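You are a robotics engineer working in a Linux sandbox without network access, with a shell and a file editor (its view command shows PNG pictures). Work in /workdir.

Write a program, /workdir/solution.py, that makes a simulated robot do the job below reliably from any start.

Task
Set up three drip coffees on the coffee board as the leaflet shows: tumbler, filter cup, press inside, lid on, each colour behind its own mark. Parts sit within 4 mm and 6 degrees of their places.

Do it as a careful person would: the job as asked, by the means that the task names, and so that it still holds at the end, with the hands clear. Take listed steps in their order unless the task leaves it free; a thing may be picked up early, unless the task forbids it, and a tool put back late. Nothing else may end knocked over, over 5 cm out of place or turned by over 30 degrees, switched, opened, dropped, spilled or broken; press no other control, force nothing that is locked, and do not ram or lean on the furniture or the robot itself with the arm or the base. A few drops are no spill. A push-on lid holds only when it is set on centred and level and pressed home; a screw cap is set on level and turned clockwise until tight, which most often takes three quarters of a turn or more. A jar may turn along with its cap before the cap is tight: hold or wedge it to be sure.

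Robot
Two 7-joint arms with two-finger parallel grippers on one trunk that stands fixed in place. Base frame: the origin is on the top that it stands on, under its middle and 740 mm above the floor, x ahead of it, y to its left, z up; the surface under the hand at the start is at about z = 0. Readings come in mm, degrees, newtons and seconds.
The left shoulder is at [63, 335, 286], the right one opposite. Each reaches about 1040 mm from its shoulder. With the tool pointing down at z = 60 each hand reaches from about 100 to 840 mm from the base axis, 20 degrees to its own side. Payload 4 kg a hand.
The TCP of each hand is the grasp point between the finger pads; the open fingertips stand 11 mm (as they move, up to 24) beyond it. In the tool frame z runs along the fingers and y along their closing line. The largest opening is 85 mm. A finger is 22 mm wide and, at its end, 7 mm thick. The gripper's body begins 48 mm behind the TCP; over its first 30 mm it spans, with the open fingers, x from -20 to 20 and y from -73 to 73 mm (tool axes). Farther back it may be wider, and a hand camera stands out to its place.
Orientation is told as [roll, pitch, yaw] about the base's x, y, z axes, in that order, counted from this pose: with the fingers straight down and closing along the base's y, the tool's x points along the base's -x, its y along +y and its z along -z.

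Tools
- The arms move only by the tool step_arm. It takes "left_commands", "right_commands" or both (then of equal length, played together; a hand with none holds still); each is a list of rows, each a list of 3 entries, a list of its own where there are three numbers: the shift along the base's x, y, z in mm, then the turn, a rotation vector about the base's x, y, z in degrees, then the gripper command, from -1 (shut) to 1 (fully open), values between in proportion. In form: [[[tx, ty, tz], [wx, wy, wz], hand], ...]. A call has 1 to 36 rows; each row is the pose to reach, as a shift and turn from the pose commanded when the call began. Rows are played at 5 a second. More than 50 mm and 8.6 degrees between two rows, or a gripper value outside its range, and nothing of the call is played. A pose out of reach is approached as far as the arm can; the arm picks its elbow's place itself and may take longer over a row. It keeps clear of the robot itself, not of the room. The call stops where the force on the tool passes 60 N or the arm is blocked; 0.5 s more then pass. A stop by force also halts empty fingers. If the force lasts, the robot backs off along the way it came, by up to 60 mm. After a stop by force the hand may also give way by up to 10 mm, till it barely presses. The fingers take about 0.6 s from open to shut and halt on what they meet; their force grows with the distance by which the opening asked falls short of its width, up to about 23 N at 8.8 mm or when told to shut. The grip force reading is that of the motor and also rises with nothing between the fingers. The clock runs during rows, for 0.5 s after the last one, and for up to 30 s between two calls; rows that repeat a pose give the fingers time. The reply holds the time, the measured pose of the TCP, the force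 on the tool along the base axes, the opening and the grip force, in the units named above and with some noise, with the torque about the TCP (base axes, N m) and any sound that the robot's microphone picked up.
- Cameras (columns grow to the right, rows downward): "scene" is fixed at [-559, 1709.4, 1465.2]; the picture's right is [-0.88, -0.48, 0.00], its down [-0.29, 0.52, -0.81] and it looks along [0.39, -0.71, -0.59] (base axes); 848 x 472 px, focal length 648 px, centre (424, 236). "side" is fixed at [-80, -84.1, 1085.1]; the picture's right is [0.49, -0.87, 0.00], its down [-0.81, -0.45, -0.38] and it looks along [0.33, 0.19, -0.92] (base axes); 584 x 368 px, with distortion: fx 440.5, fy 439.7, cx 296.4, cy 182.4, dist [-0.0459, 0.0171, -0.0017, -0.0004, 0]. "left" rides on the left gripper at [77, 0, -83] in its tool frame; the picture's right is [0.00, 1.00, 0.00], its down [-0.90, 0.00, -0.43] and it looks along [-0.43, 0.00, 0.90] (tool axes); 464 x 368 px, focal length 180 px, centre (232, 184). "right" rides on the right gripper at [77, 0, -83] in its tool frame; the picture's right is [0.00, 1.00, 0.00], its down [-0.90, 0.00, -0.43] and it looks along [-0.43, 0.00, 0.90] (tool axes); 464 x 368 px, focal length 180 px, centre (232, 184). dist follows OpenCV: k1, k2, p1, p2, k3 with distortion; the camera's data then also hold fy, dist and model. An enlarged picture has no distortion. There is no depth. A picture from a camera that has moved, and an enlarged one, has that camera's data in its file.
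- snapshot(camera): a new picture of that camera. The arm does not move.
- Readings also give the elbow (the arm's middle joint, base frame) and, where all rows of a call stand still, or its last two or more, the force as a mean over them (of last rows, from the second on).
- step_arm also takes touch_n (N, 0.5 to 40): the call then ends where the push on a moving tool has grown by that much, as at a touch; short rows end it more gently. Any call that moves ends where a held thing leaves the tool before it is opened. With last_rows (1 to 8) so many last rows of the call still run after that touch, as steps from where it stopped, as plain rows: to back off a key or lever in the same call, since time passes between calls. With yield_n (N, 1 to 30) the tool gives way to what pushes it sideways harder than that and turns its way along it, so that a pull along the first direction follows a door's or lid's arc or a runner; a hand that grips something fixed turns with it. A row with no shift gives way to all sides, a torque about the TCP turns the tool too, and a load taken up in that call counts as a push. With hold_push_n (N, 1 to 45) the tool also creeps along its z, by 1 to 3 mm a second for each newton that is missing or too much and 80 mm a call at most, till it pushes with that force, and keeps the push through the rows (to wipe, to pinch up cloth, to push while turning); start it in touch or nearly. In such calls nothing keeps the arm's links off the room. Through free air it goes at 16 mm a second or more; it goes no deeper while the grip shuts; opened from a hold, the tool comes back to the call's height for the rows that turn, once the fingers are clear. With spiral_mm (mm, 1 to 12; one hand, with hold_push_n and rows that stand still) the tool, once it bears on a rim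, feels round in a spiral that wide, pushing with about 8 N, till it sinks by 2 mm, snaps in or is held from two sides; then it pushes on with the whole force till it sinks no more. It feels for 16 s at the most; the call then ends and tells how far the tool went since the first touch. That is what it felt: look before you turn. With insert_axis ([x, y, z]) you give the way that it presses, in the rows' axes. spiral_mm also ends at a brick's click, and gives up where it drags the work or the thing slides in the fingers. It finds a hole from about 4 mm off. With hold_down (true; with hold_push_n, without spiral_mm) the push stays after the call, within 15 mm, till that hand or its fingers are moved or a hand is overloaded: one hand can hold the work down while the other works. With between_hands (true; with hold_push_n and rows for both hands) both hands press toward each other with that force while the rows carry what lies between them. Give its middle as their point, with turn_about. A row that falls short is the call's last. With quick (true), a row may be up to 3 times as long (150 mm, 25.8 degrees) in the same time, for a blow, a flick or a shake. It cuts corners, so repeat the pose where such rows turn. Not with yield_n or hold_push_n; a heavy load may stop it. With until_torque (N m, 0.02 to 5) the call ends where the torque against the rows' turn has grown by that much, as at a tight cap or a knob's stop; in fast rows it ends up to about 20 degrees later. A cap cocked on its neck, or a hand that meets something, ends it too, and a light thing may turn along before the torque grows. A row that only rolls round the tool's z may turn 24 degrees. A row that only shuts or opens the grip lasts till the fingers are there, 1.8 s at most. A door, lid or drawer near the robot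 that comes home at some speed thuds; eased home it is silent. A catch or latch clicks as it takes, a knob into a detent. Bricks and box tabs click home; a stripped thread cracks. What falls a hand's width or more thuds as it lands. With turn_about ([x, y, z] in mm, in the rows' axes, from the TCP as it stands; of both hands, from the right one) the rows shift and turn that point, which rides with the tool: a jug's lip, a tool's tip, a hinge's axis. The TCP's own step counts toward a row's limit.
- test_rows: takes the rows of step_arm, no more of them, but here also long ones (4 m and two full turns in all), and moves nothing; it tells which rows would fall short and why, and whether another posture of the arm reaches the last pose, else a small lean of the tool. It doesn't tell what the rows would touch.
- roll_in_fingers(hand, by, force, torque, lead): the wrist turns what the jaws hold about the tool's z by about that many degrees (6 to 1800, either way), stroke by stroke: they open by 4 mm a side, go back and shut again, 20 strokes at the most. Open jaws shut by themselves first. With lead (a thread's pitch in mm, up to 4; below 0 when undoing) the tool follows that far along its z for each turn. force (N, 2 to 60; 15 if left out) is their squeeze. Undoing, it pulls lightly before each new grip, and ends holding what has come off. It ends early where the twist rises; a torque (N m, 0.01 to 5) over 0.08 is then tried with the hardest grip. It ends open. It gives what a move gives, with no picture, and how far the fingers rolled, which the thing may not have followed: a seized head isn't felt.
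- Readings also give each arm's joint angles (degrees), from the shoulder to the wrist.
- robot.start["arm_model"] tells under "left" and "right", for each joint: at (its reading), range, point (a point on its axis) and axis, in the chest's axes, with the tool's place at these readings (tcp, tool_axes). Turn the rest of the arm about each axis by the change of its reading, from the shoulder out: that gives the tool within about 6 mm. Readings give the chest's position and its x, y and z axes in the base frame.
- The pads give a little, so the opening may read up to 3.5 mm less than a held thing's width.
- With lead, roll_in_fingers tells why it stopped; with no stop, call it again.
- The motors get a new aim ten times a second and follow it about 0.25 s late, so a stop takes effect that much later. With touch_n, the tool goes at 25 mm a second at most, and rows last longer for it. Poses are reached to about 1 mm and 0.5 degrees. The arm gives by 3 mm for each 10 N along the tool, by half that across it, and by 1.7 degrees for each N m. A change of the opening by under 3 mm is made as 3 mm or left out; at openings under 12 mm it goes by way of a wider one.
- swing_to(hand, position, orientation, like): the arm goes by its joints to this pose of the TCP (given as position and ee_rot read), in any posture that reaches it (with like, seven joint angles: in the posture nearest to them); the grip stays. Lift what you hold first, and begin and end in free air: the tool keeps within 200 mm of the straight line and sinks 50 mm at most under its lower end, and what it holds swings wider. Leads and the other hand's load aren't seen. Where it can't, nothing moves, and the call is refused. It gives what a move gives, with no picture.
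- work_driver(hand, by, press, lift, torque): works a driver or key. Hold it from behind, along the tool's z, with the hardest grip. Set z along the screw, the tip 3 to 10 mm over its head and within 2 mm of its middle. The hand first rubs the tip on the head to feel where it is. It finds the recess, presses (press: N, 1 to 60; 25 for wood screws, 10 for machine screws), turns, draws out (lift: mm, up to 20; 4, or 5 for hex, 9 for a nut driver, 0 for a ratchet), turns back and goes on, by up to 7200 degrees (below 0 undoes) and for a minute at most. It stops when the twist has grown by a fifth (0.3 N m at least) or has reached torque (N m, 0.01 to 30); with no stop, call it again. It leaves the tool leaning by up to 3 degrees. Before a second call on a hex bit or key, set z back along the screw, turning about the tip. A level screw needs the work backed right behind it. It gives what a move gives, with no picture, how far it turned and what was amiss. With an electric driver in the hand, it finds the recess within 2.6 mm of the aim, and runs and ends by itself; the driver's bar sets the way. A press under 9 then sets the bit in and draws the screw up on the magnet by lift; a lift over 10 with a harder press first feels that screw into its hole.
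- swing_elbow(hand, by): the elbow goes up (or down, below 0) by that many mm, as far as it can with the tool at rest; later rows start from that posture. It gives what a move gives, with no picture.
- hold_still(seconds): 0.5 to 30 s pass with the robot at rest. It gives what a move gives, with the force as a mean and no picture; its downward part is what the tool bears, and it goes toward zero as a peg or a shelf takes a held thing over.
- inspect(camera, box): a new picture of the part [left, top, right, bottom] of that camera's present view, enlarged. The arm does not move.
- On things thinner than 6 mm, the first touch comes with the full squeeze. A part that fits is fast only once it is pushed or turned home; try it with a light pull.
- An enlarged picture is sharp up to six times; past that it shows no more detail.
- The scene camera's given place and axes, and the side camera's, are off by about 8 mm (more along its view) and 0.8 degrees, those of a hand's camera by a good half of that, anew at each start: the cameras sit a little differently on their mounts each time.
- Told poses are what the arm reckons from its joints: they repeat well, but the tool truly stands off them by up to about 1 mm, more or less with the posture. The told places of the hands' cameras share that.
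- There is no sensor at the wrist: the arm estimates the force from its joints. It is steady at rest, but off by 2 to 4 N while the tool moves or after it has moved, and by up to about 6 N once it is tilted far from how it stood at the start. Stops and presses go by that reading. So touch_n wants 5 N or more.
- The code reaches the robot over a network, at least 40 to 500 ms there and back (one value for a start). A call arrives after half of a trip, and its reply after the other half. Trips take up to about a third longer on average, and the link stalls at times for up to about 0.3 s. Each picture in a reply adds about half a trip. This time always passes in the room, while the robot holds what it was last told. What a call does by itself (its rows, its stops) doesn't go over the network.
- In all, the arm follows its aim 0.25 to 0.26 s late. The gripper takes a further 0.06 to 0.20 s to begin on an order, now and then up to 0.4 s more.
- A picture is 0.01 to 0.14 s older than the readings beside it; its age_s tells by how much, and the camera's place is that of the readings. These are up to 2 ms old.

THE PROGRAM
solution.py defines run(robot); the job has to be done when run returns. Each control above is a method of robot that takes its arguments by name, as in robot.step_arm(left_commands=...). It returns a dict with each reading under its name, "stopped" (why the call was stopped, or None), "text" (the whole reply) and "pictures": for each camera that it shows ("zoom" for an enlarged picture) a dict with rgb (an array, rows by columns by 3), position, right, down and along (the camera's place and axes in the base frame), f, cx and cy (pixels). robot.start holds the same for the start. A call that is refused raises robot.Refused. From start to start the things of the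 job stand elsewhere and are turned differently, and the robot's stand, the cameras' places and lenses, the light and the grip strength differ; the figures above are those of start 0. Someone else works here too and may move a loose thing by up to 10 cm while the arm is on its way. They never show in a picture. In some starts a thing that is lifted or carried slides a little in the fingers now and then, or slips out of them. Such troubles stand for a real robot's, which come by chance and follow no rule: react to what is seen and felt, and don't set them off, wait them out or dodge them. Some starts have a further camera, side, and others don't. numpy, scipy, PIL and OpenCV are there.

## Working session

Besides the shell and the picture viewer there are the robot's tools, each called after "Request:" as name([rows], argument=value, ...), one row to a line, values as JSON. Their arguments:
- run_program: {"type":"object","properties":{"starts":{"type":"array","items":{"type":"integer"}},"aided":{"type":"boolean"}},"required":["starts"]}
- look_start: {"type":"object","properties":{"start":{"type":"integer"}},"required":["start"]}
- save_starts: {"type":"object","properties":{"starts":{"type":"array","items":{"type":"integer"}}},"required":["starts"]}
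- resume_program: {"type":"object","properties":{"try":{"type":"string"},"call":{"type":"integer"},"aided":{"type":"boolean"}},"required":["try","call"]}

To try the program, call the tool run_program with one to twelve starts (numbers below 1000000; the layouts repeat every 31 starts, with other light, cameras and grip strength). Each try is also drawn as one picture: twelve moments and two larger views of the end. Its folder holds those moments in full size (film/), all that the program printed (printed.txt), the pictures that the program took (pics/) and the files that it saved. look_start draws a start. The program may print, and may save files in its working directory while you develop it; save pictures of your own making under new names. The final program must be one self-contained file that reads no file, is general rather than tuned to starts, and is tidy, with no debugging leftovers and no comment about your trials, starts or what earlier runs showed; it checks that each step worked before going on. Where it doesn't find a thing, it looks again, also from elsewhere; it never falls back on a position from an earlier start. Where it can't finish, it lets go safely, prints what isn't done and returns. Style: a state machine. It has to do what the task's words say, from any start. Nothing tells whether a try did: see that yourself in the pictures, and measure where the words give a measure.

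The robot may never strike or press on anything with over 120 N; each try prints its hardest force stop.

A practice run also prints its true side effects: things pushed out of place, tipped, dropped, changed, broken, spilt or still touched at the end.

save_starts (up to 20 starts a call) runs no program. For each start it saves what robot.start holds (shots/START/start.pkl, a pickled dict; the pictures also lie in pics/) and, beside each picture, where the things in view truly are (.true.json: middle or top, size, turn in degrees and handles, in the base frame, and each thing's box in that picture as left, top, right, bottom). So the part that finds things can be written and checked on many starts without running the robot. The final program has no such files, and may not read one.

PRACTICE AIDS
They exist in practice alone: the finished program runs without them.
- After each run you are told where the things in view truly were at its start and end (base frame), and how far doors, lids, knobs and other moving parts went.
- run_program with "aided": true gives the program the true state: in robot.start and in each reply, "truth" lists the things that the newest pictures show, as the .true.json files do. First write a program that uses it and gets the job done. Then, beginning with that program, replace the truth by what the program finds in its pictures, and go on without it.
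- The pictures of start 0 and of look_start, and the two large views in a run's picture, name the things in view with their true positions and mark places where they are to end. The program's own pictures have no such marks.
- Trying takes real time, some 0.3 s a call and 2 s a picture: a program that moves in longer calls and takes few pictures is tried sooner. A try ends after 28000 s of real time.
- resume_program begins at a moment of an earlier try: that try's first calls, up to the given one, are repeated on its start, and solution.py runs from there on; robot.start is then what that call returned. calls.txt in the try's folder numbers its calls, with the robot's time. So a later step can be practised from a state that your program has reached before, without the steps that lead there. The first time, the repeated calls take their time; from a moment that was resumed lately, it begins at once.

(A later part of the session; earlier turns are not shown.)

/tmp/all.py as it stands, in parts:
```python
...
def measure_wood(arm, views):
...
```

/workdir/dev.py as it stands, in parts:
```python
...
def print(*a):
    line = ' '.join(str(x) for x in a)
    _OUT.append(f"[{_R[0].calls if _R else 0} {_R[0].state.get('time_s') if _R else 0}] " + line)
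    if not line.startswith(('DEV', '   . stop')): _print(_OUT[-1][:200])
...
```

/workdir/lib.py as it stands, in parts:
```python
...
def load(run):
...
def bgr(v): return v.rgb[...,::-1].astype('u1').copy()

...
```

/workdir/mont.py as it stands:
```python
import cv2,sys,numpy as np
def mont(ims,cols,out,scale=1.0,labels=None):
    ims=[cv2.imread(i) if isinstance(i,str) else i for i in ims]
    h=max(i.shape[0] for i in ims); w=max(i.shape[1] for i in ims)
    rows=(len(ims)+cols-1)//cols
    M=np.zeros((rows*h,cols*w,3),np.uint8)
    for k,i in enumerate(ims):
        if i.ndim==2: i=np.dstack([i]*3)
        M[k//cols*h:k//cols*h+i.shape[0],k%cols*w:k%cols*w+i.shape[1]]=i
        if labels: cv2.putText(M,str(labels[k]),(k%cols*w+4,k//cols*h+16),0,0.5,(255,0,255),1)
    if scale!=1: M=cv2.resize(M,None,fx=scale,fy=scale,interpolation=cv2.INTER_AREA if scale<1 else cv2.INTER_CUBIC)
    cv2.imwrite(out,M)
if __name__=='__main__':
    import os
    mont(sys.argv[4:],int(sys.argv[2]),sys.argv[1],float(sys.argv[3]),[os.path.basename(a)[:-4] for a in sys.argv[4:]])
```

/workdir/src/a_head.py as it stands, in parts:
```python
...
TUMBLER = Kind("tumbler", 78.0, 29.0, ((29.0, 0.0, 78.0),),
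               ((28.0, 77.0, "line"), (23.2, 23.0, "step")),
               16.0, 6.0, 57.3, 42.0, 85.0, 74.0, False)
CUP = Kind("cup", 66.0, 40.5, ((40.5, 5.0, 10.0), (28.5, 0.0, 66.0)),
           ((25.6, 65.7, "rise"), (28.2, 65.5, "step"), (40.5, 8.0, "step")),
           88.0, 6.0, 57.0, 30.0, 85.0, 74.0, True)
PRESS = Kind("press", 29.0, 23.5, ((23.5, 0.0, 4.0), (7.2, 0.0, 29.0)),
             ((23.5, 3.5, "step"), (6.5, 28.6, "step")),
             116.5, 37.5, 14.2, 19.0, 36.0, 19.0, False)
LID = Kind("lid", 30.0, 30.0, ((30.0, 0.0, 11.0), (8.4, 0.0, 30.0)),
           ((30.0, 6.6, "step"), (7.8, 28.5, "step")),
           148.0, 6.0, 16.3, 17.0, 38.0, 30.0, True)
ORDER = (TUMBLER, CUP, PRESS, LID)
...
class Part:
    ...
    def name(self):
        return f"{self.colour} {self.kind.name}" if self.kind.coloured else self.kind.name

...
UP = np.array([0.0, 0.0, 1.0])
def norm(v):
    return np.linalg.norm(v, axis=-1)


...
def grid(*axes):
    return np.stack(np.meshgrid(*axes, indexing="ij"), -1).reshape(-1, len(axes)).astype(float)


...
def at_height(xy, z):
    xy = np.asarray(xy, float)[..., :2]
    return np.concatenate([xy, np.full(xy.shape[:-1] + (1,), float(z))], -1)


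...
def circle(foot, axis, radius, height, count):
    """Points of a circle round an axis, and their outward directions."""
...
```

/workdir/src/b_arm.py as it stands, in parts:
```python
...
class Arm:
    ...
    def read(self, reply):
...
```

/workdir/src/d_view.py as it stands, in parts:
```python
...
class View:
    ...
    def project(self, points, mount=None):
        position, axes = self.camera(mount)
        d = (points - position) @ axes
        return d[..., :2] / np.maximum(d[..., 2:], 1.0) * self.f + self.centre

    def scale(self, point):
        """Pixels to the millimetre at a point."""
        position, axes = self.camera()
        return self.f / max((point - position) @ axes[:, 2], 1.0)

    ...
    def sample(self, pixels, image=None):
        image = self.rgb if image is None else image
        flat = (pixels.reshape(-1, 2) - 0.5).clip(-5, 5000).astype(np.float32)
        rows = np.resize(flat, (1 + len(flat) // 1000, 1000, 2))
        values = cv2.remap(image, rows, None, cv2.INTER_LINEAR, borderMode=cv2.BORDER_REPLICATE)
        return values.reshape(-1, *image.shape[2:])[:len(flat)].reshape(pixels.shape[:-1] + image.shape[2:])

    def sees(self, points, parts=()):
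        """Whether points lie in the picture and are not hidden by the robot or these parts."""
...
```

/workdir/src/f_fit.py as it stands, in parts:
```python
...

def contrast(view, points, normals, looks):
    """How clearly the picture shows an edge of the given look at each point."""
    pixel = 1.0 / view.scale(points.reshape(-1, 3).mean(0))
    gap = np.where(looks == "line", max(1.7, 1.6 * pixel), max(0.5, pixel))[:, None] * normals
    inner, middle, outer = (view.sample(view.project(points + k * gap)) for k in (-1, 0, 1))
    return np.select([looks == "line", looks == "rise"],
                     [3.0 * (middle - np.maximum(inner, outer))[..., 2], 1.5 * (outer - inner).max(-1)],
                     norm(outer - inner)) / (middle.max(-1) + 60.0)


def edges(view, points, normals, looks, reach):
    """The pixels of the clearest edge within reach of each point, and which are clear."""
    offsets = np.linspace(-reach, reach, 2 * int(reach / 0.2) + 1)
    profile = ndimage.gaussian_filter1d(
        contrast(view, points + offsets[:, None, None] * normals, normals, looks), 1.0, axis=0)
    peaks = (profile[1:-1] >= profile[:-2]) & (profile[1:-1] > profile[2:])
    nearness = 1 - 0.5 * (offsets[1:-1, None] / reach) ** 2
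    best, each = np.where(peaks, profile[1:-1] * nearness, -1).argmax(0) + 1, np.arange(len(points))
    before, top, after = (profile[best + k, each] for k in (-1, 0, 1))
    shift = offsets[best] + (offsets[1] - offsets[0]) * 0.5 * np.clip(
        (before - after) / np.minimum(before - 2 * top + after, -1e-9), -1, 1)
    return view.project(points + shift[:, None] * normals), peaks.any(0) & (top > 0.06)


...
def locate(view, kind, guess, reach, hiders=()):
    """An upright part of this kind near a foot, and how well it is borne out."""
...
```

```bash
cd /workdir && head -135 runs/009_start0/dev.txt | cut -c1-170 | sed 's/DEV //'
```

```text
[39 75.2] calibrate left [4.55, -3.87, 9.02, 0.49, -0.47, 0.69] [310.4 127.2  25.7] [0.98, 0.9, 0.99, 0.99]
[60 118.2] calibrate right [-4.36, -2.44, -4.6, -0.21, -0.45, 0.02] [309.7 127.   26.5] [0.98, 0.94, 0.98, 0.99]
[65 124.2] the right arm finds no way to its place of rest
[69 131.0] blob [205. 440.  12.] ('press', array([196.2, 437. ,   0. ]))
[70 131.0] blob [220. 355.  12.] ('press', array([215.3, 349.7,   0. ]))
[74 131.0] the right arm finds no way to its place of rest
[77 138.5] blob [315. 475.  12.] ('press', array([310.1, 472.7,   0. ]))
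[81 138.5] the right arm finds no way to its place of rest
[85 146.4] blob [385. 560.  12.] ('tumbler', array([392.5, 543.8,   0. ]))
[86 146.4] blob [415. 465.  12.] ('tumbler', array([418.9, 460.9,   0. ]))
[90 146.4] the right arm finds no way to its place of rest
[94 156.8] blob [355. 330.  12.] ('tumbler', array([367.1, 337.3,   0. ]))
[101 169.2] blob [485. -90.  12.] ('silver cup', array([488. , -88.9,   0. ]))
[104 173.5] blob [375. -75.  12.] ('red cup', array([372.4, -75.2,   0. ]))
[105 173.5] blob [ 355. -215.   12.] ('red lid', array([ 353. , -216.3,    0. ]))
[112 188.5] blob [140. -95.  12.] ('gold lid', array([132. , -98.4,   0. ]))
[115 194.4] blob [ 375. -350.   12.] ('gold cup', array([ 373.6, -357.9,    0. ]))
[118 199.5] blob [ 150. -240.   12.] ('silver lid', array([ 149.9, -241.6,    0. ]))
[127 219.3] take tumbler left [392.3 544.5   0. ] [ 0.1 -1.1  0. ] 0.62 [ 0.1 -0.8  0.3]
[136 241.0] hold tumbler [ 1.   0.1 -0.4] -1.1 0.63
[136 241.0] board [ 0.9 -0.5 -0.6] 1.0
[138 245.0] hold tumbler [-0.6 -0.1  1. ] -0.1 0.88
[140 251.2] down tumbler [-0.4  0.4 -0.7] [-0.2 -0.5 -4.4] [0.1 0.8 0.8] False
[143 255.7] seat tumbler [ 0.6 -0.  -4.3] 0.8 0.91
[149 268.5] take tumbler left [419.8 462.4   0. ] [-1.6 -0.6  0. ] 0.56 [ 0.2 -0.6 -0.4]
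[156 285.9] hold tumbler [-0.1 -0.1  0.1] -0.6 0.54
[156 285.9] board [-0.2  1.3  0. ] 0.81
[158 289.9] hold tumbler [ 0.1 -0.  -0.1] -0.0 0.89
[160 296.2] down tumbler [0.  0.  0.2] [ 0.2 -0.2 -4.1] [-0.5  0.6  0.6] False
[163 300.7] seat tumbler [ 1.8 -0.4 -4.5] 0.8 0.99
[170 316.2] take tumbler left [367.2 339.1   0. ] [-1.2 -0.1  0. ] 0.58 [-0.1  0.1 -0.6]
[176 328.6] hold tumbler [0.5 0.1 0.2] -0.7 0.65
[176 328.6] board [-0.6  1.3 -0.2] 1.0
[178 332.4] hold tumbler [-0.1 -0.1  0.4] -0.1 0.89
[180 338.8] down tumbler [ 0.7  0.2 -1.1] [-0.7  0.6 -3.8] [-1.9  0.8 -1.2] False
[183 343.5] seat tumbler [ 0.3  0.4 -4.5] 0.8 0.99
[195 373.8] take silver cup right [487.2 -89.5   0. ] [-0.4 -0.4  0. ] 0.92 [-0.2  0.4 -0.1]
[201 386.4] hold silver cup [-1.5  0.2  0.7] 0.3 0.88
[201 386.4] under tumbler [ 0.7 -4.1  0. ] [ 0.7 -4.1  0. ] 0.57
[203 390.1] hold silver cup [ 0.  -0.  -0.1] 0.0 0.94
[205 396.4] down silver cup [0.2 0.5 0.7] [ 0.6 -0.3 -3.9] [-0.7 -0.7 -0.2] False
[208 401.1] seat silver cup [-0.4 -0.4  3.9] 8.5 0.65
[214 414.2] take gold cup right [ 372.6 -356.8    0. ] [-0.1  0.   0. ] 0.99 [-0.3  0.2 -0.2]
[221 430.7] hold gold cup [-1.1  0.1  0.4] 0.1 0.91
[221 430.7] under tumbler [ 0.8 -1.8  0. ] [ 0.8 -1.8  0. ] 0.62
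[223 434.4] hold gold cup [-0.1  0.  -0.1] 0.1 0.95
[225 440.9] down gold cup [ 0.1  0.  -0.1] [ 0.4  0.2 -3.7] [-0.5 -1.2 -1.3] False
[228 445.4] seat gold cup [-1.7  0.5 -3.7] 0.9 0.97
[235 461.8] take red cup right [372.6 -76.    0. ] [-0.3 -0.3  0. ] 0.98 [-0.2  0.2  0.5]
[241 475.4] hold red cup [ 0.5  0.  -0.5] -0.5 0.95
[241 475.4] under tumbler [-1.5 -0.4  0. ] [-1.5 -0.4  0. ] 0.63
[243 479.2] hold red cup [ 0.4 -0.  -0.3] -0.1 0.96
[245 485.7] down red cup [-0.3  0.4  0.4] [ 0.5  0.6 -3.2] [-0.6  0.   1.6] False
[248 490.6] seat red cup [ 3.9  0.5 -1.3] 6.2 0.72
[255 504.7] take press right [216.2 349.6   0. ] [-0.1  0.1  0. ] 0.88 [-0.5  0.   0.2]
[261 517.3] hold press [0.2 0.2 1.6] -3.3 1.0
[261 517.3] under silver cup [0.1 0.9 0. ] [ 0.8 -3.2  0. ] 0.54
[263 520.7] hold press [ 1.8 -0.1 -2.2] 0.2 0.94
[265 523.2] hold press [-0.1 -0.2 -0. ] 0.7 0.9
[267 530.9] down press [-0.4  0.4 -0. ] [ 0.6  0.4 -3. ] [-0.4 -1.4  2.5] False
[270 535.7] seat press [-1.  1.  0.] 0.0 0.0
[280 557.3] take press left [309.8 473.2   0. ] [ 6.9 -7.9  0. ] 0.03 [ 0.1  0.  -0.1]
[281 560.7] take: the press is not between the fingers
[287 570.0] the press is not where it was
[296 585.0] blob [330. 390.  12.] ('press', array([328.6, 389.8,   0. ]))
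[302 598.3] take press left [329.5 391.4   0. ] [-0.6 -0.2  0. ] 0.93 [-0.4  0.2 -0.3]
[308 610.5] hold press [ 2.9 -0.  -2.4] -3.7 0.85
[308 610.5] under gold cup [-0.6  1.1  0. ] [ 0.2 -0.7  0. ] 0.49
[310 614.0] hold press [-0.8  0.  -1.2] 6.5 0.85
[312 617.0] hold press [-2.1 -0.3  4.1] -5.9 0.85
[314 619.9] hold press [ 2.   0.3 -3.9] 5.6 0.89
[316 622.8] hold press [-2.  -0.3  3.9] -5.5 0.84
[317 625.6] set_down: the press does not go into its place
[322 635.9] hold press [ 0.2  0.1 -0.6] 0.9 0.96
[324 639.0] hold press [ 0.1 -0.1  0.1] -0.3 1.0
[326 644.8]    . stop 326 644.8 stopped in row 11 (left hand): the force on the tool changed by as much as was asked; the commanded pose now lies on the row's line, as fa
[326 644.8] down press [0.3 0.4 0.7] [-0.6 -0.5 -0.6] [-2.2  0.2  1.6] True
[329 649.3] seat press [0.9 0.4 2.2] 0.6 0.97
[335 659.5] take press left [380.2 420.    0. ] [-0.5  0.5  0. ] 0.9 [-0.3  0.2 -0.5]
[341 671.7] hold press [ 1.3 -0.4  0.9] -4.9 0.89
[341 671.7] under gold cup [0.9 0.8 0. ] [1.1 0.1 0. ] 0.53
[343 675.2] hold press [ 1.1  0.5 -1.5] 0.1 0.88
[345 682.9] down press [ 0.8 -1.4  1.3] [-0.1 -0.  -2.6] [0.3 0.1 6.2] False
[348 688.0] seat press [ 2. -1.  0.] 0.0 0.0
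[355 701.8] take press left [196.2 437.5   0. ] [-0.4 -0.2  0. ] 0.96 [ 0.8  0.2 -0.2]
[361 711.6] hold press [-0.  -0.3 -0.3] -1.1 1.0
[363 714.7] hold press [ 0.2  0.  -0. ] -0.5 1.0
[365 720.4]    . stop 365 720.4 stopped in row 10 (left hand): the force on the tool changed by as much as was asked; the commanded pose now lies on the row's line, as fa
[365 720.4] down press [-1.2 -0.2  0.1] [ 0.1 -0.5 -0.3] [0.  0.  2.2] True
[368 724.8] seat press [ 1.3 -0.6  0.8] 0.8 0.94
[374 734.3] take press left [340.4 499.8   0. ] [ 0.2 -0.2  0. ] 0.9 [0.1 0.2 0.2]
[380 746.5] hold press [ 1.1 -0.1 -2. ] 3.2 0.86
[380 746.5] under red cup [0.9 2.1 0. ] [-0.5  1.7  0. ] 0.52
[382 749.9] hold press [ 2.2 -0.1  2. ] -10.7 0.81
[384 753.3] hold press [-2.7 -0.1  1.3] 3.4 0.94
[386 761.1] down press [-0.5  0.9 -1.4] [-0.1 -0.1 -4. ] [0.  0.4 1.5] False
[389 765.8] seat press [ 4. -1.  0.] 0.0 0.0
[399 789.1] take silver lid right [ 149.1 -241.9    0. ] [-0.3 -0.6  0. ] 0.74 [ 0.   0.1 -0.3]
[406 803.3] hold silver lid [-0. -0. -3.] 1.6 0.92
[406 803.3] under tumbler [-5.7 -8.4  0. ] [ -5.  -12.5   0. ] 0.15
[406 803.3] align: the tumbler is not where it was
[411 813.2] hold silver lid [0.2 0.1 1.4] -1.7 0.84
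[413 816.3] hold silver lid [-0.1  0.  -1.4] 1.4 0.86
[415 821.9]    . stop 415 821.9 stopped in row 10 (right hand): the force on the tool changed by as much as was asked; the commanded pose now lies on the row's line, as f
[415 821.9] down silver lid [ 1.9 -1.   0.7] [ 0.6 -0.1  2.7] [-0.7 -0.7 -0.8] True
[418 826.3] seat silver lid [-0.2  0.1  0.2] 3.2 0.79
[424 838.4] take silver lid right [339.3 -59.4   0. ] [-0.3 -0.1  0. ] 0.82 [-0.6 -0.3 -0.2]
[430 849.7] hold silver lid [ 1.2  0.3 -0. ] -5.9 1.0
[430 849.7] under tumbler [-5.3 -2.4  0. ] [-4.6 -6.5  0. ] 0.24
[430 849.7] align: the tumbler is not where it was
[435 859.4] hold silver lid [-0.4 -0.1  0.5] 0.2 0.96
[437 862.8] hold silver lid [ 0.3  0.  -0.2] -0.6 0.98
[439 868.7]    . stop 439 868.7 stopped in row 11 (right hand): the force on the tool changed by as much as was asked; the commanded pose now lies on the row's line, as f
[439 868.7] down silver lid [ 0.3 -0.3  0.5] [-0.7  0.1  1. ] [-0.7 -1.5 -0.3] True
[442 873.2] seat silver lid [1.3 0.8 1.6] 1.1 0.92
[448 883.6] take silver lid right [341.1 -59.4   0. ] [-0.3  0.3  0. ] 0.85 [0.3 0.4 0. ]
[454 894.9] hold silver lid [1.7 0.2 0. ] -6.3 0.94
[454 894.9] under tumbler [-5.9 -3.1  0. ] [-5.2 -7.2  0. ] 0.25
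[454 894.9] align: the tumbler is not where it was
[459 904.5] hold silver lid [-0.5 -0.2  0.6] 0.1 0.96
[461 907.9] hold silver lid [ 0.1  0.1 -0.2] -0.1 0.96
[463 913.5]    . stop 463 913.5 stopped in row 10 (right hand): the force on the tool changed by as much as was asked; the commanded pose now lies on the row's line, as f
[463 913.5] down silver lid [0.6 0.1 0.4] [0.3 0.1 1.2] [ 0.5 -0.6 -1.1] True
[466 918.0] seat silver lid [ 0.7 -0.4  1.6] 0.9 0.91
[472 928.6] take silver lid right [340.5 -60.3   0. ] [ 0.  -0.1  0. ] 0.84 [ 0.9 -0.3  0.6]
[478 940.0] hold silver lid [1.7 0.1 0.1] -6.2 0.98
[478 940.0] under tumbler [-6.1 -3.2  0. ] [-5.3 -7.2  0. ] 0.24
[478 940.0] align: the tumbler is not where it was
[483 949.7] hold silver lid [-0.6 -0.1  0.5] 0.5 0.94
[485 953.0] hold silver lid [ 0.4  0.1 -0.2] -0.5 0.96
[487 958.7]    . stop 487 958.7 stopped in row 10 (right hand): the force on the tool changed by as much as was asked; the commanded pose now lies on the row's line, as f
[487 958.7] down silver lid [ 0.2 -0.3  0.6] [-0.5  0.6  0.5] [-0.3 -0.5 -0.5] True
[490 963.1] seat silver lid [1.9 0.6 1.8] 0.9 0.91
[496 973.3] take silver lid right [341.4 -59.4   0. ] [ 0.  -0.2  0. ] 0.89 [-0.1  0.1  0.1]
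[502 984.7] hold silver lid [ 1.6  0.2 -1.2] -6.4 0.92
```

```bash
cd /workdir && cat > dbg.py <<'E'
from lib import *
for r in('005_start0','006_start0'):
    L=pickle.load(open(f'runs/{r}/log.pkl','rb'))
    for l in L:
        z=[(t['name'][-5:],t['centre'],t['tilt']) for t in l['truth'] or [] if 'tumbler' in t['name'] and 45<t['centre'][2]<60]
        if z and 'done' in l['tag'] or 'set' in l['tag']: print(r,l['tag'],z)
arms,V,L=load('009_start0')
for a in arms: measure_wood(a,V[:8])
ims=[];lab=[]
for v in V:
    l=v.log; v.mount=l['mounts'][v.arm.name]
    h=l['holds'].get(v.arm.name)
    if h and 'set_down' in l['tag'] and l['call'] in(138,203,223,263,310,324,343,382,411,435,531,560):
        k=[k for k in ORDER if k.name==h[0]][0]; tcp,A=v.tool
        tr=min([t for t in l['truth'] if k.name in t['name']],key=lambda t:norm(t['centre']-tcp))
        c=(np.array(tr['centre'])-tcp)@A
        ims.append(bgr(v)); lab.append(f"{l['call']} {c} {tr['tilt']}")
for v in V:
    if v.log['call'] in(201,261,270,406): ims.append(bgr(v)); lab.append(v.log['call'])
mont(ims,4,'v/a.png',0.95,lab)
E
python dbg.py
```

```text
005_start0 tumblerset:left []
005_start0 tumblerdone:left [('mbler', [307.0, 136.0, 56.0], 13)]
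005_start0 cupdone:right [('mbler', [306.0, 137.0, 56.0], 13)]
005_start0 liddone:right [('mbler', [306.0, 137.0, 56.0], 13)]
006_start0 tumblerset:left []
006_start0 cupset:right []
006_start0 pressset:left []
006_start0 lidset:right []
```

View /workdir/v/a.png

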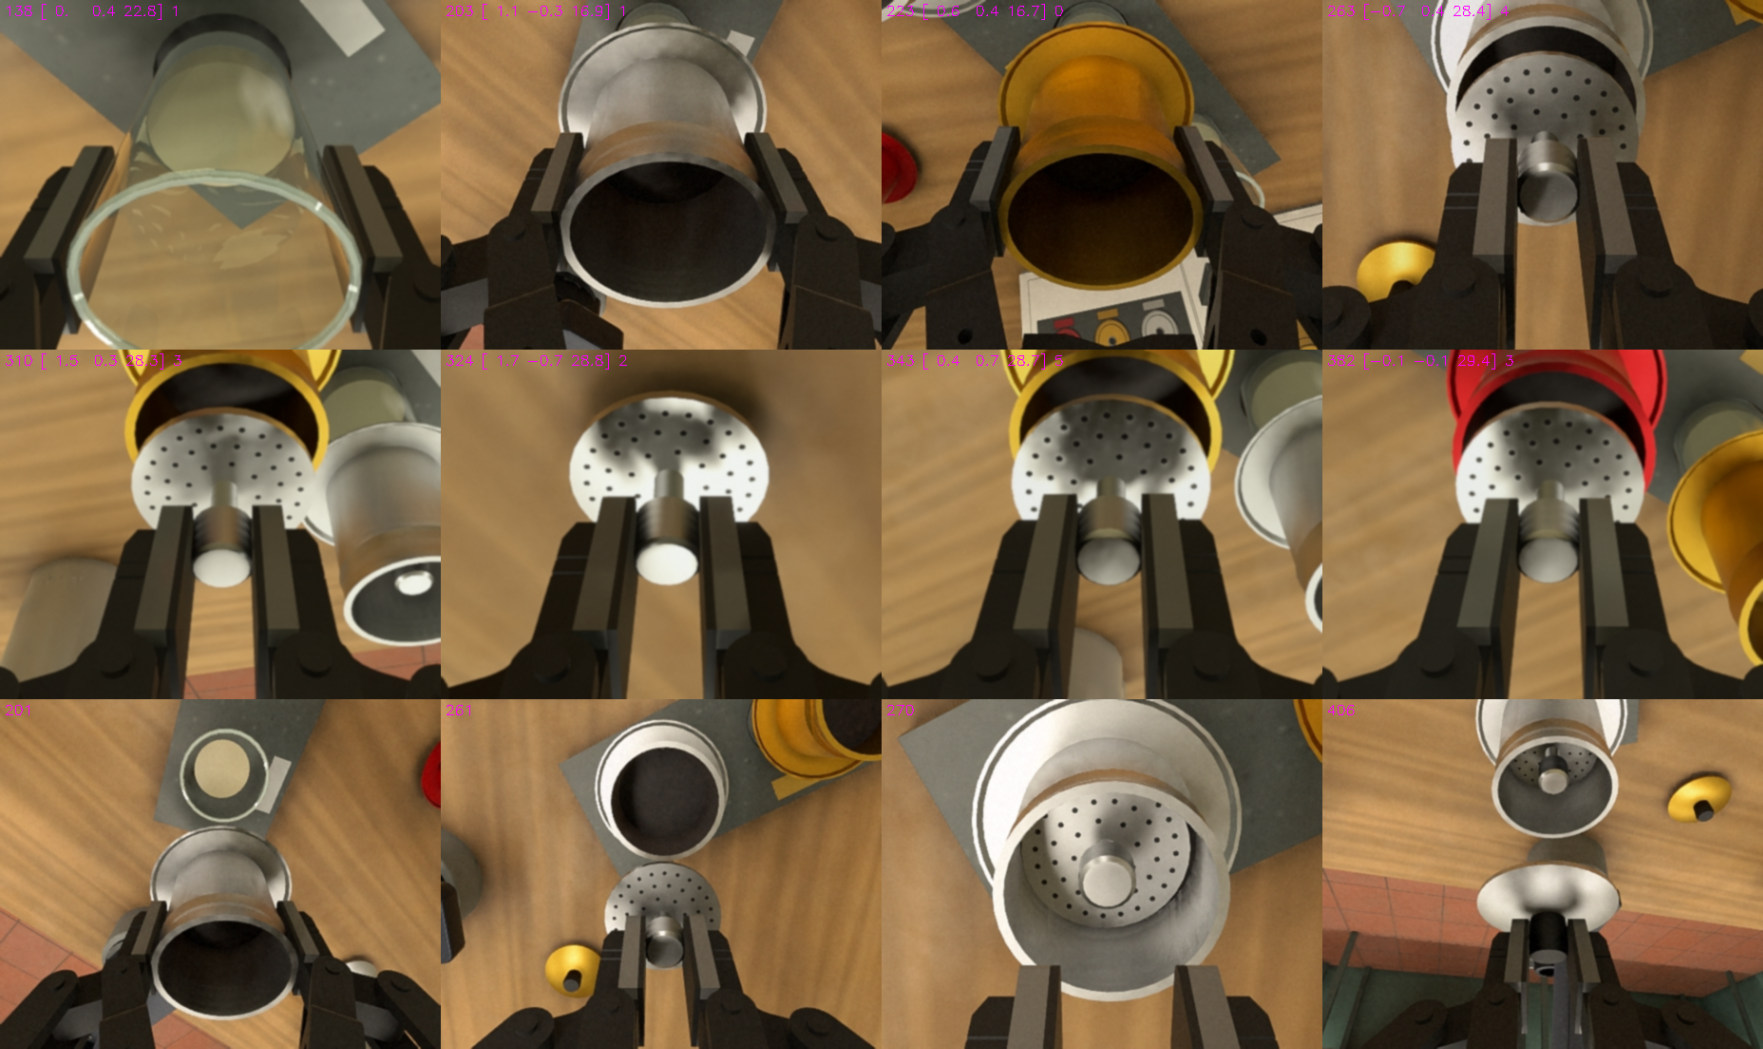

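```bash
cd /workdir && cat > holds.py <<'E'
from lib import *
def held(run):
    arms,V,L=load(run)
    for a in arms: measure_wood(a,V[:8])
    out=[]; base=None
    for v in V:
        l=v.log; v.mount=l['mounts'][v.arm.name]
        h=l['holds'].get(v.arm.name); tcp,A=v.tool
        if not l['truth']: continue
        if l['tag'].startswith('zoom<take'):
            tr=min([t for t in l['truth']],key=lambda t:norm(t['centre']-tcp)); c=(np.array(tr['centre'])-tcp)@A
            base=(c,UP@A,l['call'])
        if h:
            k=[k for k in ORDER if k.name==h[0]][0]
            tr=min([t for t in l['truth'] if k.name in t['name']],key=lambda t:norm(t['centre']-tcp))
            c=(np.array(tr['centre'])-tcp)@A
            t0=np.degrees(np.arccos(np.clip((A@base[1])[2],-1,1)))
            out.append((v,k,base,c,tr['tilt'],t0))
    return out
if __name__=='__main__':
  for run in sys.argv[1:]:
    last=None
    for v,k,base,c,tilt,t0 in held(run):
        if base[2]!=last: print(f"\n{k.name[:3]} {np.degrees(np.arctan2(base[1][0],-base[1][2])):.0f}:",end=''); last=base[2]
        print(f" {v.log['call']}{(c-base[0])[[0,2]]}t{tilt}/{t0:.0f}",end='')
E
python holds.py 009_start0 | cut -c1-200 | head -40; sed -n '/^\[52[0-9]/,/^\[55[0-9]/p' runs/009_start0/dev.txt | cut -c1-200 | head; grep -n "not where it was" -B2 -A3 runs/009_start0/dev.txt | grep -A4 -B3 "^.*\[690" | cut -c1-160
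```

```text
tum 0: 136[-0.1 -0.2]t0/1 138[-0.1 -0.1]t1/2
tum 0: 156[ 1.2 -0. ]t0/0 158[ 0.9 -0.8]t1/0
tum 0: 176[ 1.  -0.5]t0/0 178[ 1.4 -0.5]t1/0
cup -0: 201[-0.7  0.5]t0/0 203[0.1 0.4]t1/1
cup -0: 221[-1.4  0.4]t0/0 223[-1.1  0.3]t0/0
cup -0: 241[-0.1  0.1]t0/1 243[-0.1 -0.4]t1/1
pre 8: 261[0.2 0.5]t0/0 263[ 0.4 -0.2]t4/3 265[0.1 0.2]t3/3
pre -8: 308[0.7 0.3]t1/0 310[0.5 0.1]t3/4 312[ 0.5 -0.2]t3/3 314[1.  0.5]t3/3 316[1.3 0.3]t3/3 322[0.3 0.3]t3/3 324[0.7 0.6]t2/2
pre 0: 341[0.2 0.2]t0/1 343[0.5 0.8]t5/5
pre -15: 361[0.1 0.5]t0/0 363[0.4 0.6]t1/0
pre 0: 380[0.5 0.2]t0/0 382[-0.   0.8]t3/3 384[0.3 0.1]t8/8
lid -28: 406[-0.3  0.1]t0/1 411[-0.7  0.8]t2/2 413[-1.1 -0.2]t0/1
lid 0: 430[ 0.4 -0.2]t0/0 435[ 0.5 -0.4]t6/6 437[-0.2 -0.1]t6/6
lid 0: 454[0.5 0.1]t0/1 459[ 0.6 -0.4]t7/7 461[ 0.2 -0.2]t7/7
lid 0: 478[-0.5  0.2]t0/0 483[ 0.1 -0.1]t6/6 485[0.1 0. ]t6/6
lid -0: 502[-0.2 -0.5]t1/0 507[-0.9 -1.1]t6/6 509[-0.5 -0.9]t6/6
lid -0: 526[ 0.2 -0.2]t0/0
lid -0: 554[-0.4 -0.4]t0/1 559[-0.3 -0. ]t6/6 561[-0.2 -0. ]t6/5
lid -0: 578[0.2 0.3]t0/0 583[-0.5  0.2]t6/6 585[-0.5 -0.1]t6/6
lid -0: 602[ 0.8 -0.7]t0/0 607[ 0.6 -0.3]t6/6 609[0.3 0.2]t6/6
lid 0: 626[-0.6  0.1]t1/1 631[-0.4  0.2]t6/6 633[-0.7 -0.4]t7/7
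lid -0: 650[-0.7 -0.5]t0/0 655[ 0.6 -1.8]t9/6 657[ 0.9 -2.6]t6/4
lid -0: 674[-0.4  0.5]t1/1 679[0.4 0. ]t6/6 681[-0.3  0.1]t6/6
lid 0: 784[0.1 0.4]t0/0 789[-0.5 -0.1]t6/7 791[-0.6  0.1]t7/7
lid 0: 808[-0.7 -0.1]t0/0 813[-0.7 -0.3]t6/6 815[-1.3  0.2]t6/6
lid 0: 873[ 0.5 -0.1]t0/1 878[-0.6 -0. ]t6/6 880[-0.4  0. ]t6/6
lid 0: 897[-1.  -0.6]t0/1 902[-1.4  0.2]t6/6 904[-1.3 -0.2]t6/6
lid 0: 1049[-0.2  0.1]t0/0 1054[-0.3 -0.3]t7/7 1056[-0.7  0.1]t7/7
lid 0: 1121[-0.1 -1.2]t0/0 1126[-0.2 -1. ]t6/7 1128[ 0.1 -1.4]t6/6
lid -0: 1186[-0.2 -0. ]t0/0 1191[0.2 0.2]t6/6 1193[0.6 0.4]t6/6
lid 0: 1211[0.6 0.2]t0/0 1216[ 0.8 -0.1]t6/6 1218[ 0.7 -0.2]t6/6
[520 1018.3] DEV take silver lid right [340.9 -59.9   0. ] [-0.2  0.1  0. ] 0.84 [ 0.  -0.1 -0.4]
[526 1030.1] DEV hold silver lid [1.6 0.1 0.3] -6.4 0.98
[526 1030.1] DEV under tumbler [-5.7 -2.7  0. ] [-5.  -6.7  0. ] 0.26
[526 1030.1] align: the tumbler is not where it was
[530 1039.7]    . stop 530 1039.7 stopped in row 10 (right hand): the held thing left the tool; the commanded pose is now the measured one
[530 1039.7] carry: the silver lid left the fingers
[542 1059.8] DEV blob [315. -70.  12.] ('silver lid', array([314.4, -67.5,   0. ]))
[548 1073.1] DEV take silver lid right [314.8 -67.2   0. ] [-0.3 -0.3  0. ] 0.85 [ 0.2 -0.1  0.3]
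[554 1084.3] DEV hold silver lid [0.9 0.2 0.2] -6.1 0.98
201-[683 1327.2]    . stop 683 1327.2 stopped in row 10 (right hand): the force on the tool changed by as much as was asked; the commanded pose now lies on the 
202-[683 1327.2] DEV down silver lid [0.6 0.3 0.4] [ 0.  -0.2  1.4] [ 0.4 -0.2  0.7] True
203-[686 1331.6] DEV seat silver lid [ 0.5 -0.   1.5] 1.0 0.92
204:[690 1338.0] the silver lid is not where it was
205-[711 1381.5] DEV blob [165. 155.  12.] None
206-[718 1393.3] DEV blob [280. 255.  12.] None
207-[723 1402.4] DEV blob [260. 190.  12.] None
208-[730 1417.8] DEV blob [340. -60.  12.] ('silver lid', array([340.5, -60.5,   0. ]))
```

```bash
cd /workdir && cat > hough.py <<'E'
from lib import *
def known(runs):
    """(view, Part, held) with the pose known from the look before the grip"""
    out=[]
    for run in runs:
        arms,V,L=load(run)
        for a in arms: measure_wood(a,V[:8])
        base=None; n=0
        for v in V:
            l=v.log; v.mount=l['mounts'][v.arm.name]; tcp,A=v.tool
            if not l['truth']: continue
            if l['tag'].startswith('zoom<approach'): hover=v
            if l['tag'].startswith('zoom<take'):
                tr=min([t for t in l['truth']],key=lambda t:norm(t['centre']-tcp))
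                ks=[k for k in ORDER if k.name in tr['name']]
                if not ks or norm((tr['centre']-tcp)[:2])>30 or tr['tilt']>3: base=None; continue
                k=ks[0]; p,s=locate(hover,k,at_height(tr['centre'],0),4); n+=1
                out.append((hover,p,False,run)); base=(k,(p.foot-tcp)@A*[1,0,1],UP@A,p.colour,(np.array(tr['centre'])-tcp)@A)
            if l['holds'].get(v.arm.name) and base:
                k=base[0]; tr=min([t for t in l['truth'] if k.name in t['name']],key=lambda t:norm(t['centre']-tcp))
                v.slid=norm(((np.array(tr['centre'])-tcp)@A-base[4])[[0,2]]); v.tilt=tr['tilt']
                out.append((v,Part(k,base[3],tcp+A@base[1],A@base[2]),True,run))
    return out
if __name__=='__main__':
    D=known(sys.argv[1:]); ims=[]
    for k,rs,zs in((PRESS,(4,26),(-2,8)),(PRESS,(3,10),(24,33)),(LID,(26,34),(2,12)),(LID,(4,11),(24,34)),(LID,(5,12),(8,18)),(CUP,(23,31),(61,70)),(CUP,(35,43),(4,13)),(TUMBLER,(24,32),(73,82))):
        R,Z=np.arange(*rs,.1),np.arange(zs[1],zs[0],-.2); S=[]
        for held in(False,True):
            H=np.zeros((len(Z),len(R))); n=0
            for v,p,h,_ in [d for d in D if d[1].kind is k and d[2]==held][:14]:
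                P,N=circle(p.foot,p.axis,1,0,72); g=grid(Z,R)
                pts=p.foot+g[:,None,:1]*p.axis+g[:,None,1:]*N
                ok=v.sees(p.foot+p.axis*(zs[1]-2)+N*(rs[1]-2),[p] if k is not TUMBLER else ())
                if ok.sum()<8: continue
                H+=np.clip(contrast(v,pts[:,ok],N[ok],np.full(ok.sum(),'line' if k is TUMBLER else 'step')),0,.6).mean(1).reshape(H.shape); n+=1
            S.append(H/max(n,1))
            pk=(H==ndimage.maximum_filter(H,(15,11)))&(H>.4*H.max())
            print(k.name,held,n,[(round(R[j],1),round(Z[i],1),round(H[i,j]/n,2)) for i,j in zip(*np.nonzero(pk))])
        im=np.vstack([cv2.resize(cv2.applyColorMap(np.uint8(255*s/s.max()),2),(400,200)) for s in S]); ims.append(im)
    mont(ims,4,'v/a.png')
E
python hough.py 009_start0 | sed 's/np.float64//g'
```

```text
press False 5 [((23.6), (3.8), (0.54))]
press True 14 [((4.0), (8.0), (0.19)), ((4.0), (5.0), (0.19)), ((19.2), (5.0), (0.18)), ((23.9), (4.8), (0.37)), ((20.3), (4.6), (0.19)), ((18.9), (2.4), (0.17)), ((23.5), (1.6), (0.41))]
press False 5 [((6.0), (28.8), (0.43)), ((7.2), (27.8), (0.35))]
press True 14 [((9.4), (32.2), (0.24)), ((6.2), (29.2), (0.47)), ((8.8), (27.0), (0.21))]
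lid False 14 [((30.4), (7.2), (0.4))]
lid True 14 [((30.1), (7.8), (0.34))]
lid False 14 [((7.1), (29.6), (0.48)), ((8.7), (26.0), (0.43))]
lid True 14 [((9.4), (34.0), (0.2)), ((4.0), (33.8), (0.25)), ((8.1), (32.2), (0.22)), ((9.7), (31.0), (0.19)), ((7.1), (30.0), (0.42)), ((9.4), (27.2), (0.24))]
lid False 14 [((7.8), (14.6), (0.52))]
lid True 14 [((9.9), (15.4), (0.19)), ((6.7), (13.2), (0.29)), ((5.0), (10.4), (0.27))]
cup False 3 [((26.2), (68.4), (0.35)), ((25.4), (65.6), (0.6)), ((28.3), (65.4), (0.42)), ((27.3), (62.0), (0.39))]
cup True 6 [((25.4), (66.0), (0.52)), ((28.2), (66.0), (0.31)), ((27.4), (64.6), (0.28)), ((30.9), (64.0), (0.24)), ((30.9), (61.6), (0.25))]
cup False 3 [((40.4), (12.4), (0.4)), ((41.3), (9.2), (0.49)), ((39.7), (8.8), (0.55)), ((38.3), (7.4), (0.55)), ((40.8), (4.4), (0.44))]
cup True 6 [((41.3), (9.4), (0.36)), ((39.8), (9.0), (0.4)), ((38.2), (7.4), (0.39)), ((40.4), (6.0), (0.34))]
tumbler False 3 [((27.6), (78.0), (0.45))]
tumbler True 6 [((27.5), (77.8), (0.5))]
```

```bash
cd /workdir && python - <<'E'
p='src/f_fit.py'; s=open(p).read()
a=s.index('def contrast'); b=s.index('def edges')
s=s[:a]+'''def contrast(view, points, normals, looks):
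    """How clearly the picture shows an edge of the given look at each point."""
    pixel = 1.0 / view.scale(points.reshape(-1, 3).mean(0))
    thin = np.isin(looks, ("line", "groove"))
    gap = np.where(thin, max(1.6, 1.6 * pixel), max(0.5, pixel))[:, None] * normals
    inner, middle, outer = (view.sample(view.project(points + k * gap)) for k in (-1, 0, 1))
    return np.select([looks == "line", looks == "groove", looks == "rise", looks == "fall"],
                     [3.0 * (middle - np.maximum(inner, outer))[..., 2],
                      2.0 * (np.minimum(inner, outer) - middle).max(-1),
                      1.5 * (outer - inner).max(-1), 2.0 * (inner - outer)[..., 2]],
                     norm(outer - inner)) / (middle.max(-1) + 60.0)


'''+s[b:]
open(p,'w').write(s)
s=open('hough.py').read()
a=s.index("    for k,rs,zs in(("); b=s.index("        R,Z=")
s=s[:a]+"    for k,rs,zs,look in eval(os.environ['W']):\n"+s[b:]
s=s.replace("'line' if k is TUMBLER else 'step'","look")
open('hough.py','w').write(s)
E
W="((PRESS,(4,25),(0,8),'groove'),(PRESS,(20,26),(-2,8),'fall'),(CUP,(35,43),(4,13),'groove'),(CUP,(23,28),(61,70),'rise'),(TUMBLER,(19,27),(15,30),'step'),(TUMBLER,(19,27),(15,30),'fall'),(LID,(5,12),(8,18),'rise'))" python hough.py 009_start0 | sed 's/np.float64//g'
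```

```text
press False 5 [((9.1), (4.0), (0.09)), ((14.5), (4.0), (0.15)), ((19.6), (3.6), (0.2)), ((24.9), (3.0), (0.16))]
press True 14 [((24.8), (5.6), (0.09)), ((14.7), (4.8), (0.16)), ((19.8), (4.8), (0.16)), ((9.2), (4.6), (0.13)), ((24.1), (3.8), (0.09)), ((11.9), (0.2), (0.07)), ((24.1), (0.2), (0.09))]
press False 5 [((23.5), (4.0), (0.58))]
press True 14 [((23.6), (4.2), (0.41)), ((23.4), (1.2), (0.34))]
cup False 3 [((39.1), (8.6), (0.59))]
cup True 6 [((39.1), (8.6), (0.54))]
cup False 3 [((25.4), (65.6), (0.6)), ((25.5), (65.6), (0.6)), ((25.3), (65.4), (0.6)), ((25.4), (65.4), (0.6)), ((25.5), (65.4), (0.6)), ((25.6), (65.4), (0.6)), ((25.3), (65.2), (0.6)), ((25.4), (65.2), (0.6)), ((25.5), (65.2), (0.6)), ((25.2), (65.0), (0.6)), ((25.3), (65.0), (0.6)), ((25.4), (65.0), (0.6)), ((25.5), (65.0), (0.6)), ((25.3), (64.8), (0.6)), ((25.4), (64.8), (0.6))]
cup True 6 [((25.5), (66.0), (0.55)), ((27.1), (64.8), (0.31))]
tumbler False 3 [((23.1), (22.6), (0.23)), ((25.2), (18.0), (0.15))]
tumbler True 6 [((26.4), (30.0), (0.06)), ((23.0), (22.8), (0.14)), ((26.2), (19.2), (0.1)), ((23.0), (16.8), (0.06))]
tumbler False 3 [((23.1), (22.6), (0.27))]
tumbler True 6 [((22.9), (22.8), (0.12)), ((26.1), (19.0), (0.07))]
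lid False 14 [((7.7), (14.2), (0.5))]
lid True 14 [((9.9), (15.4), (0.18)), ((6.7), (13.2), (0.28)), ((5.0), (10.4), (0.26))]
```

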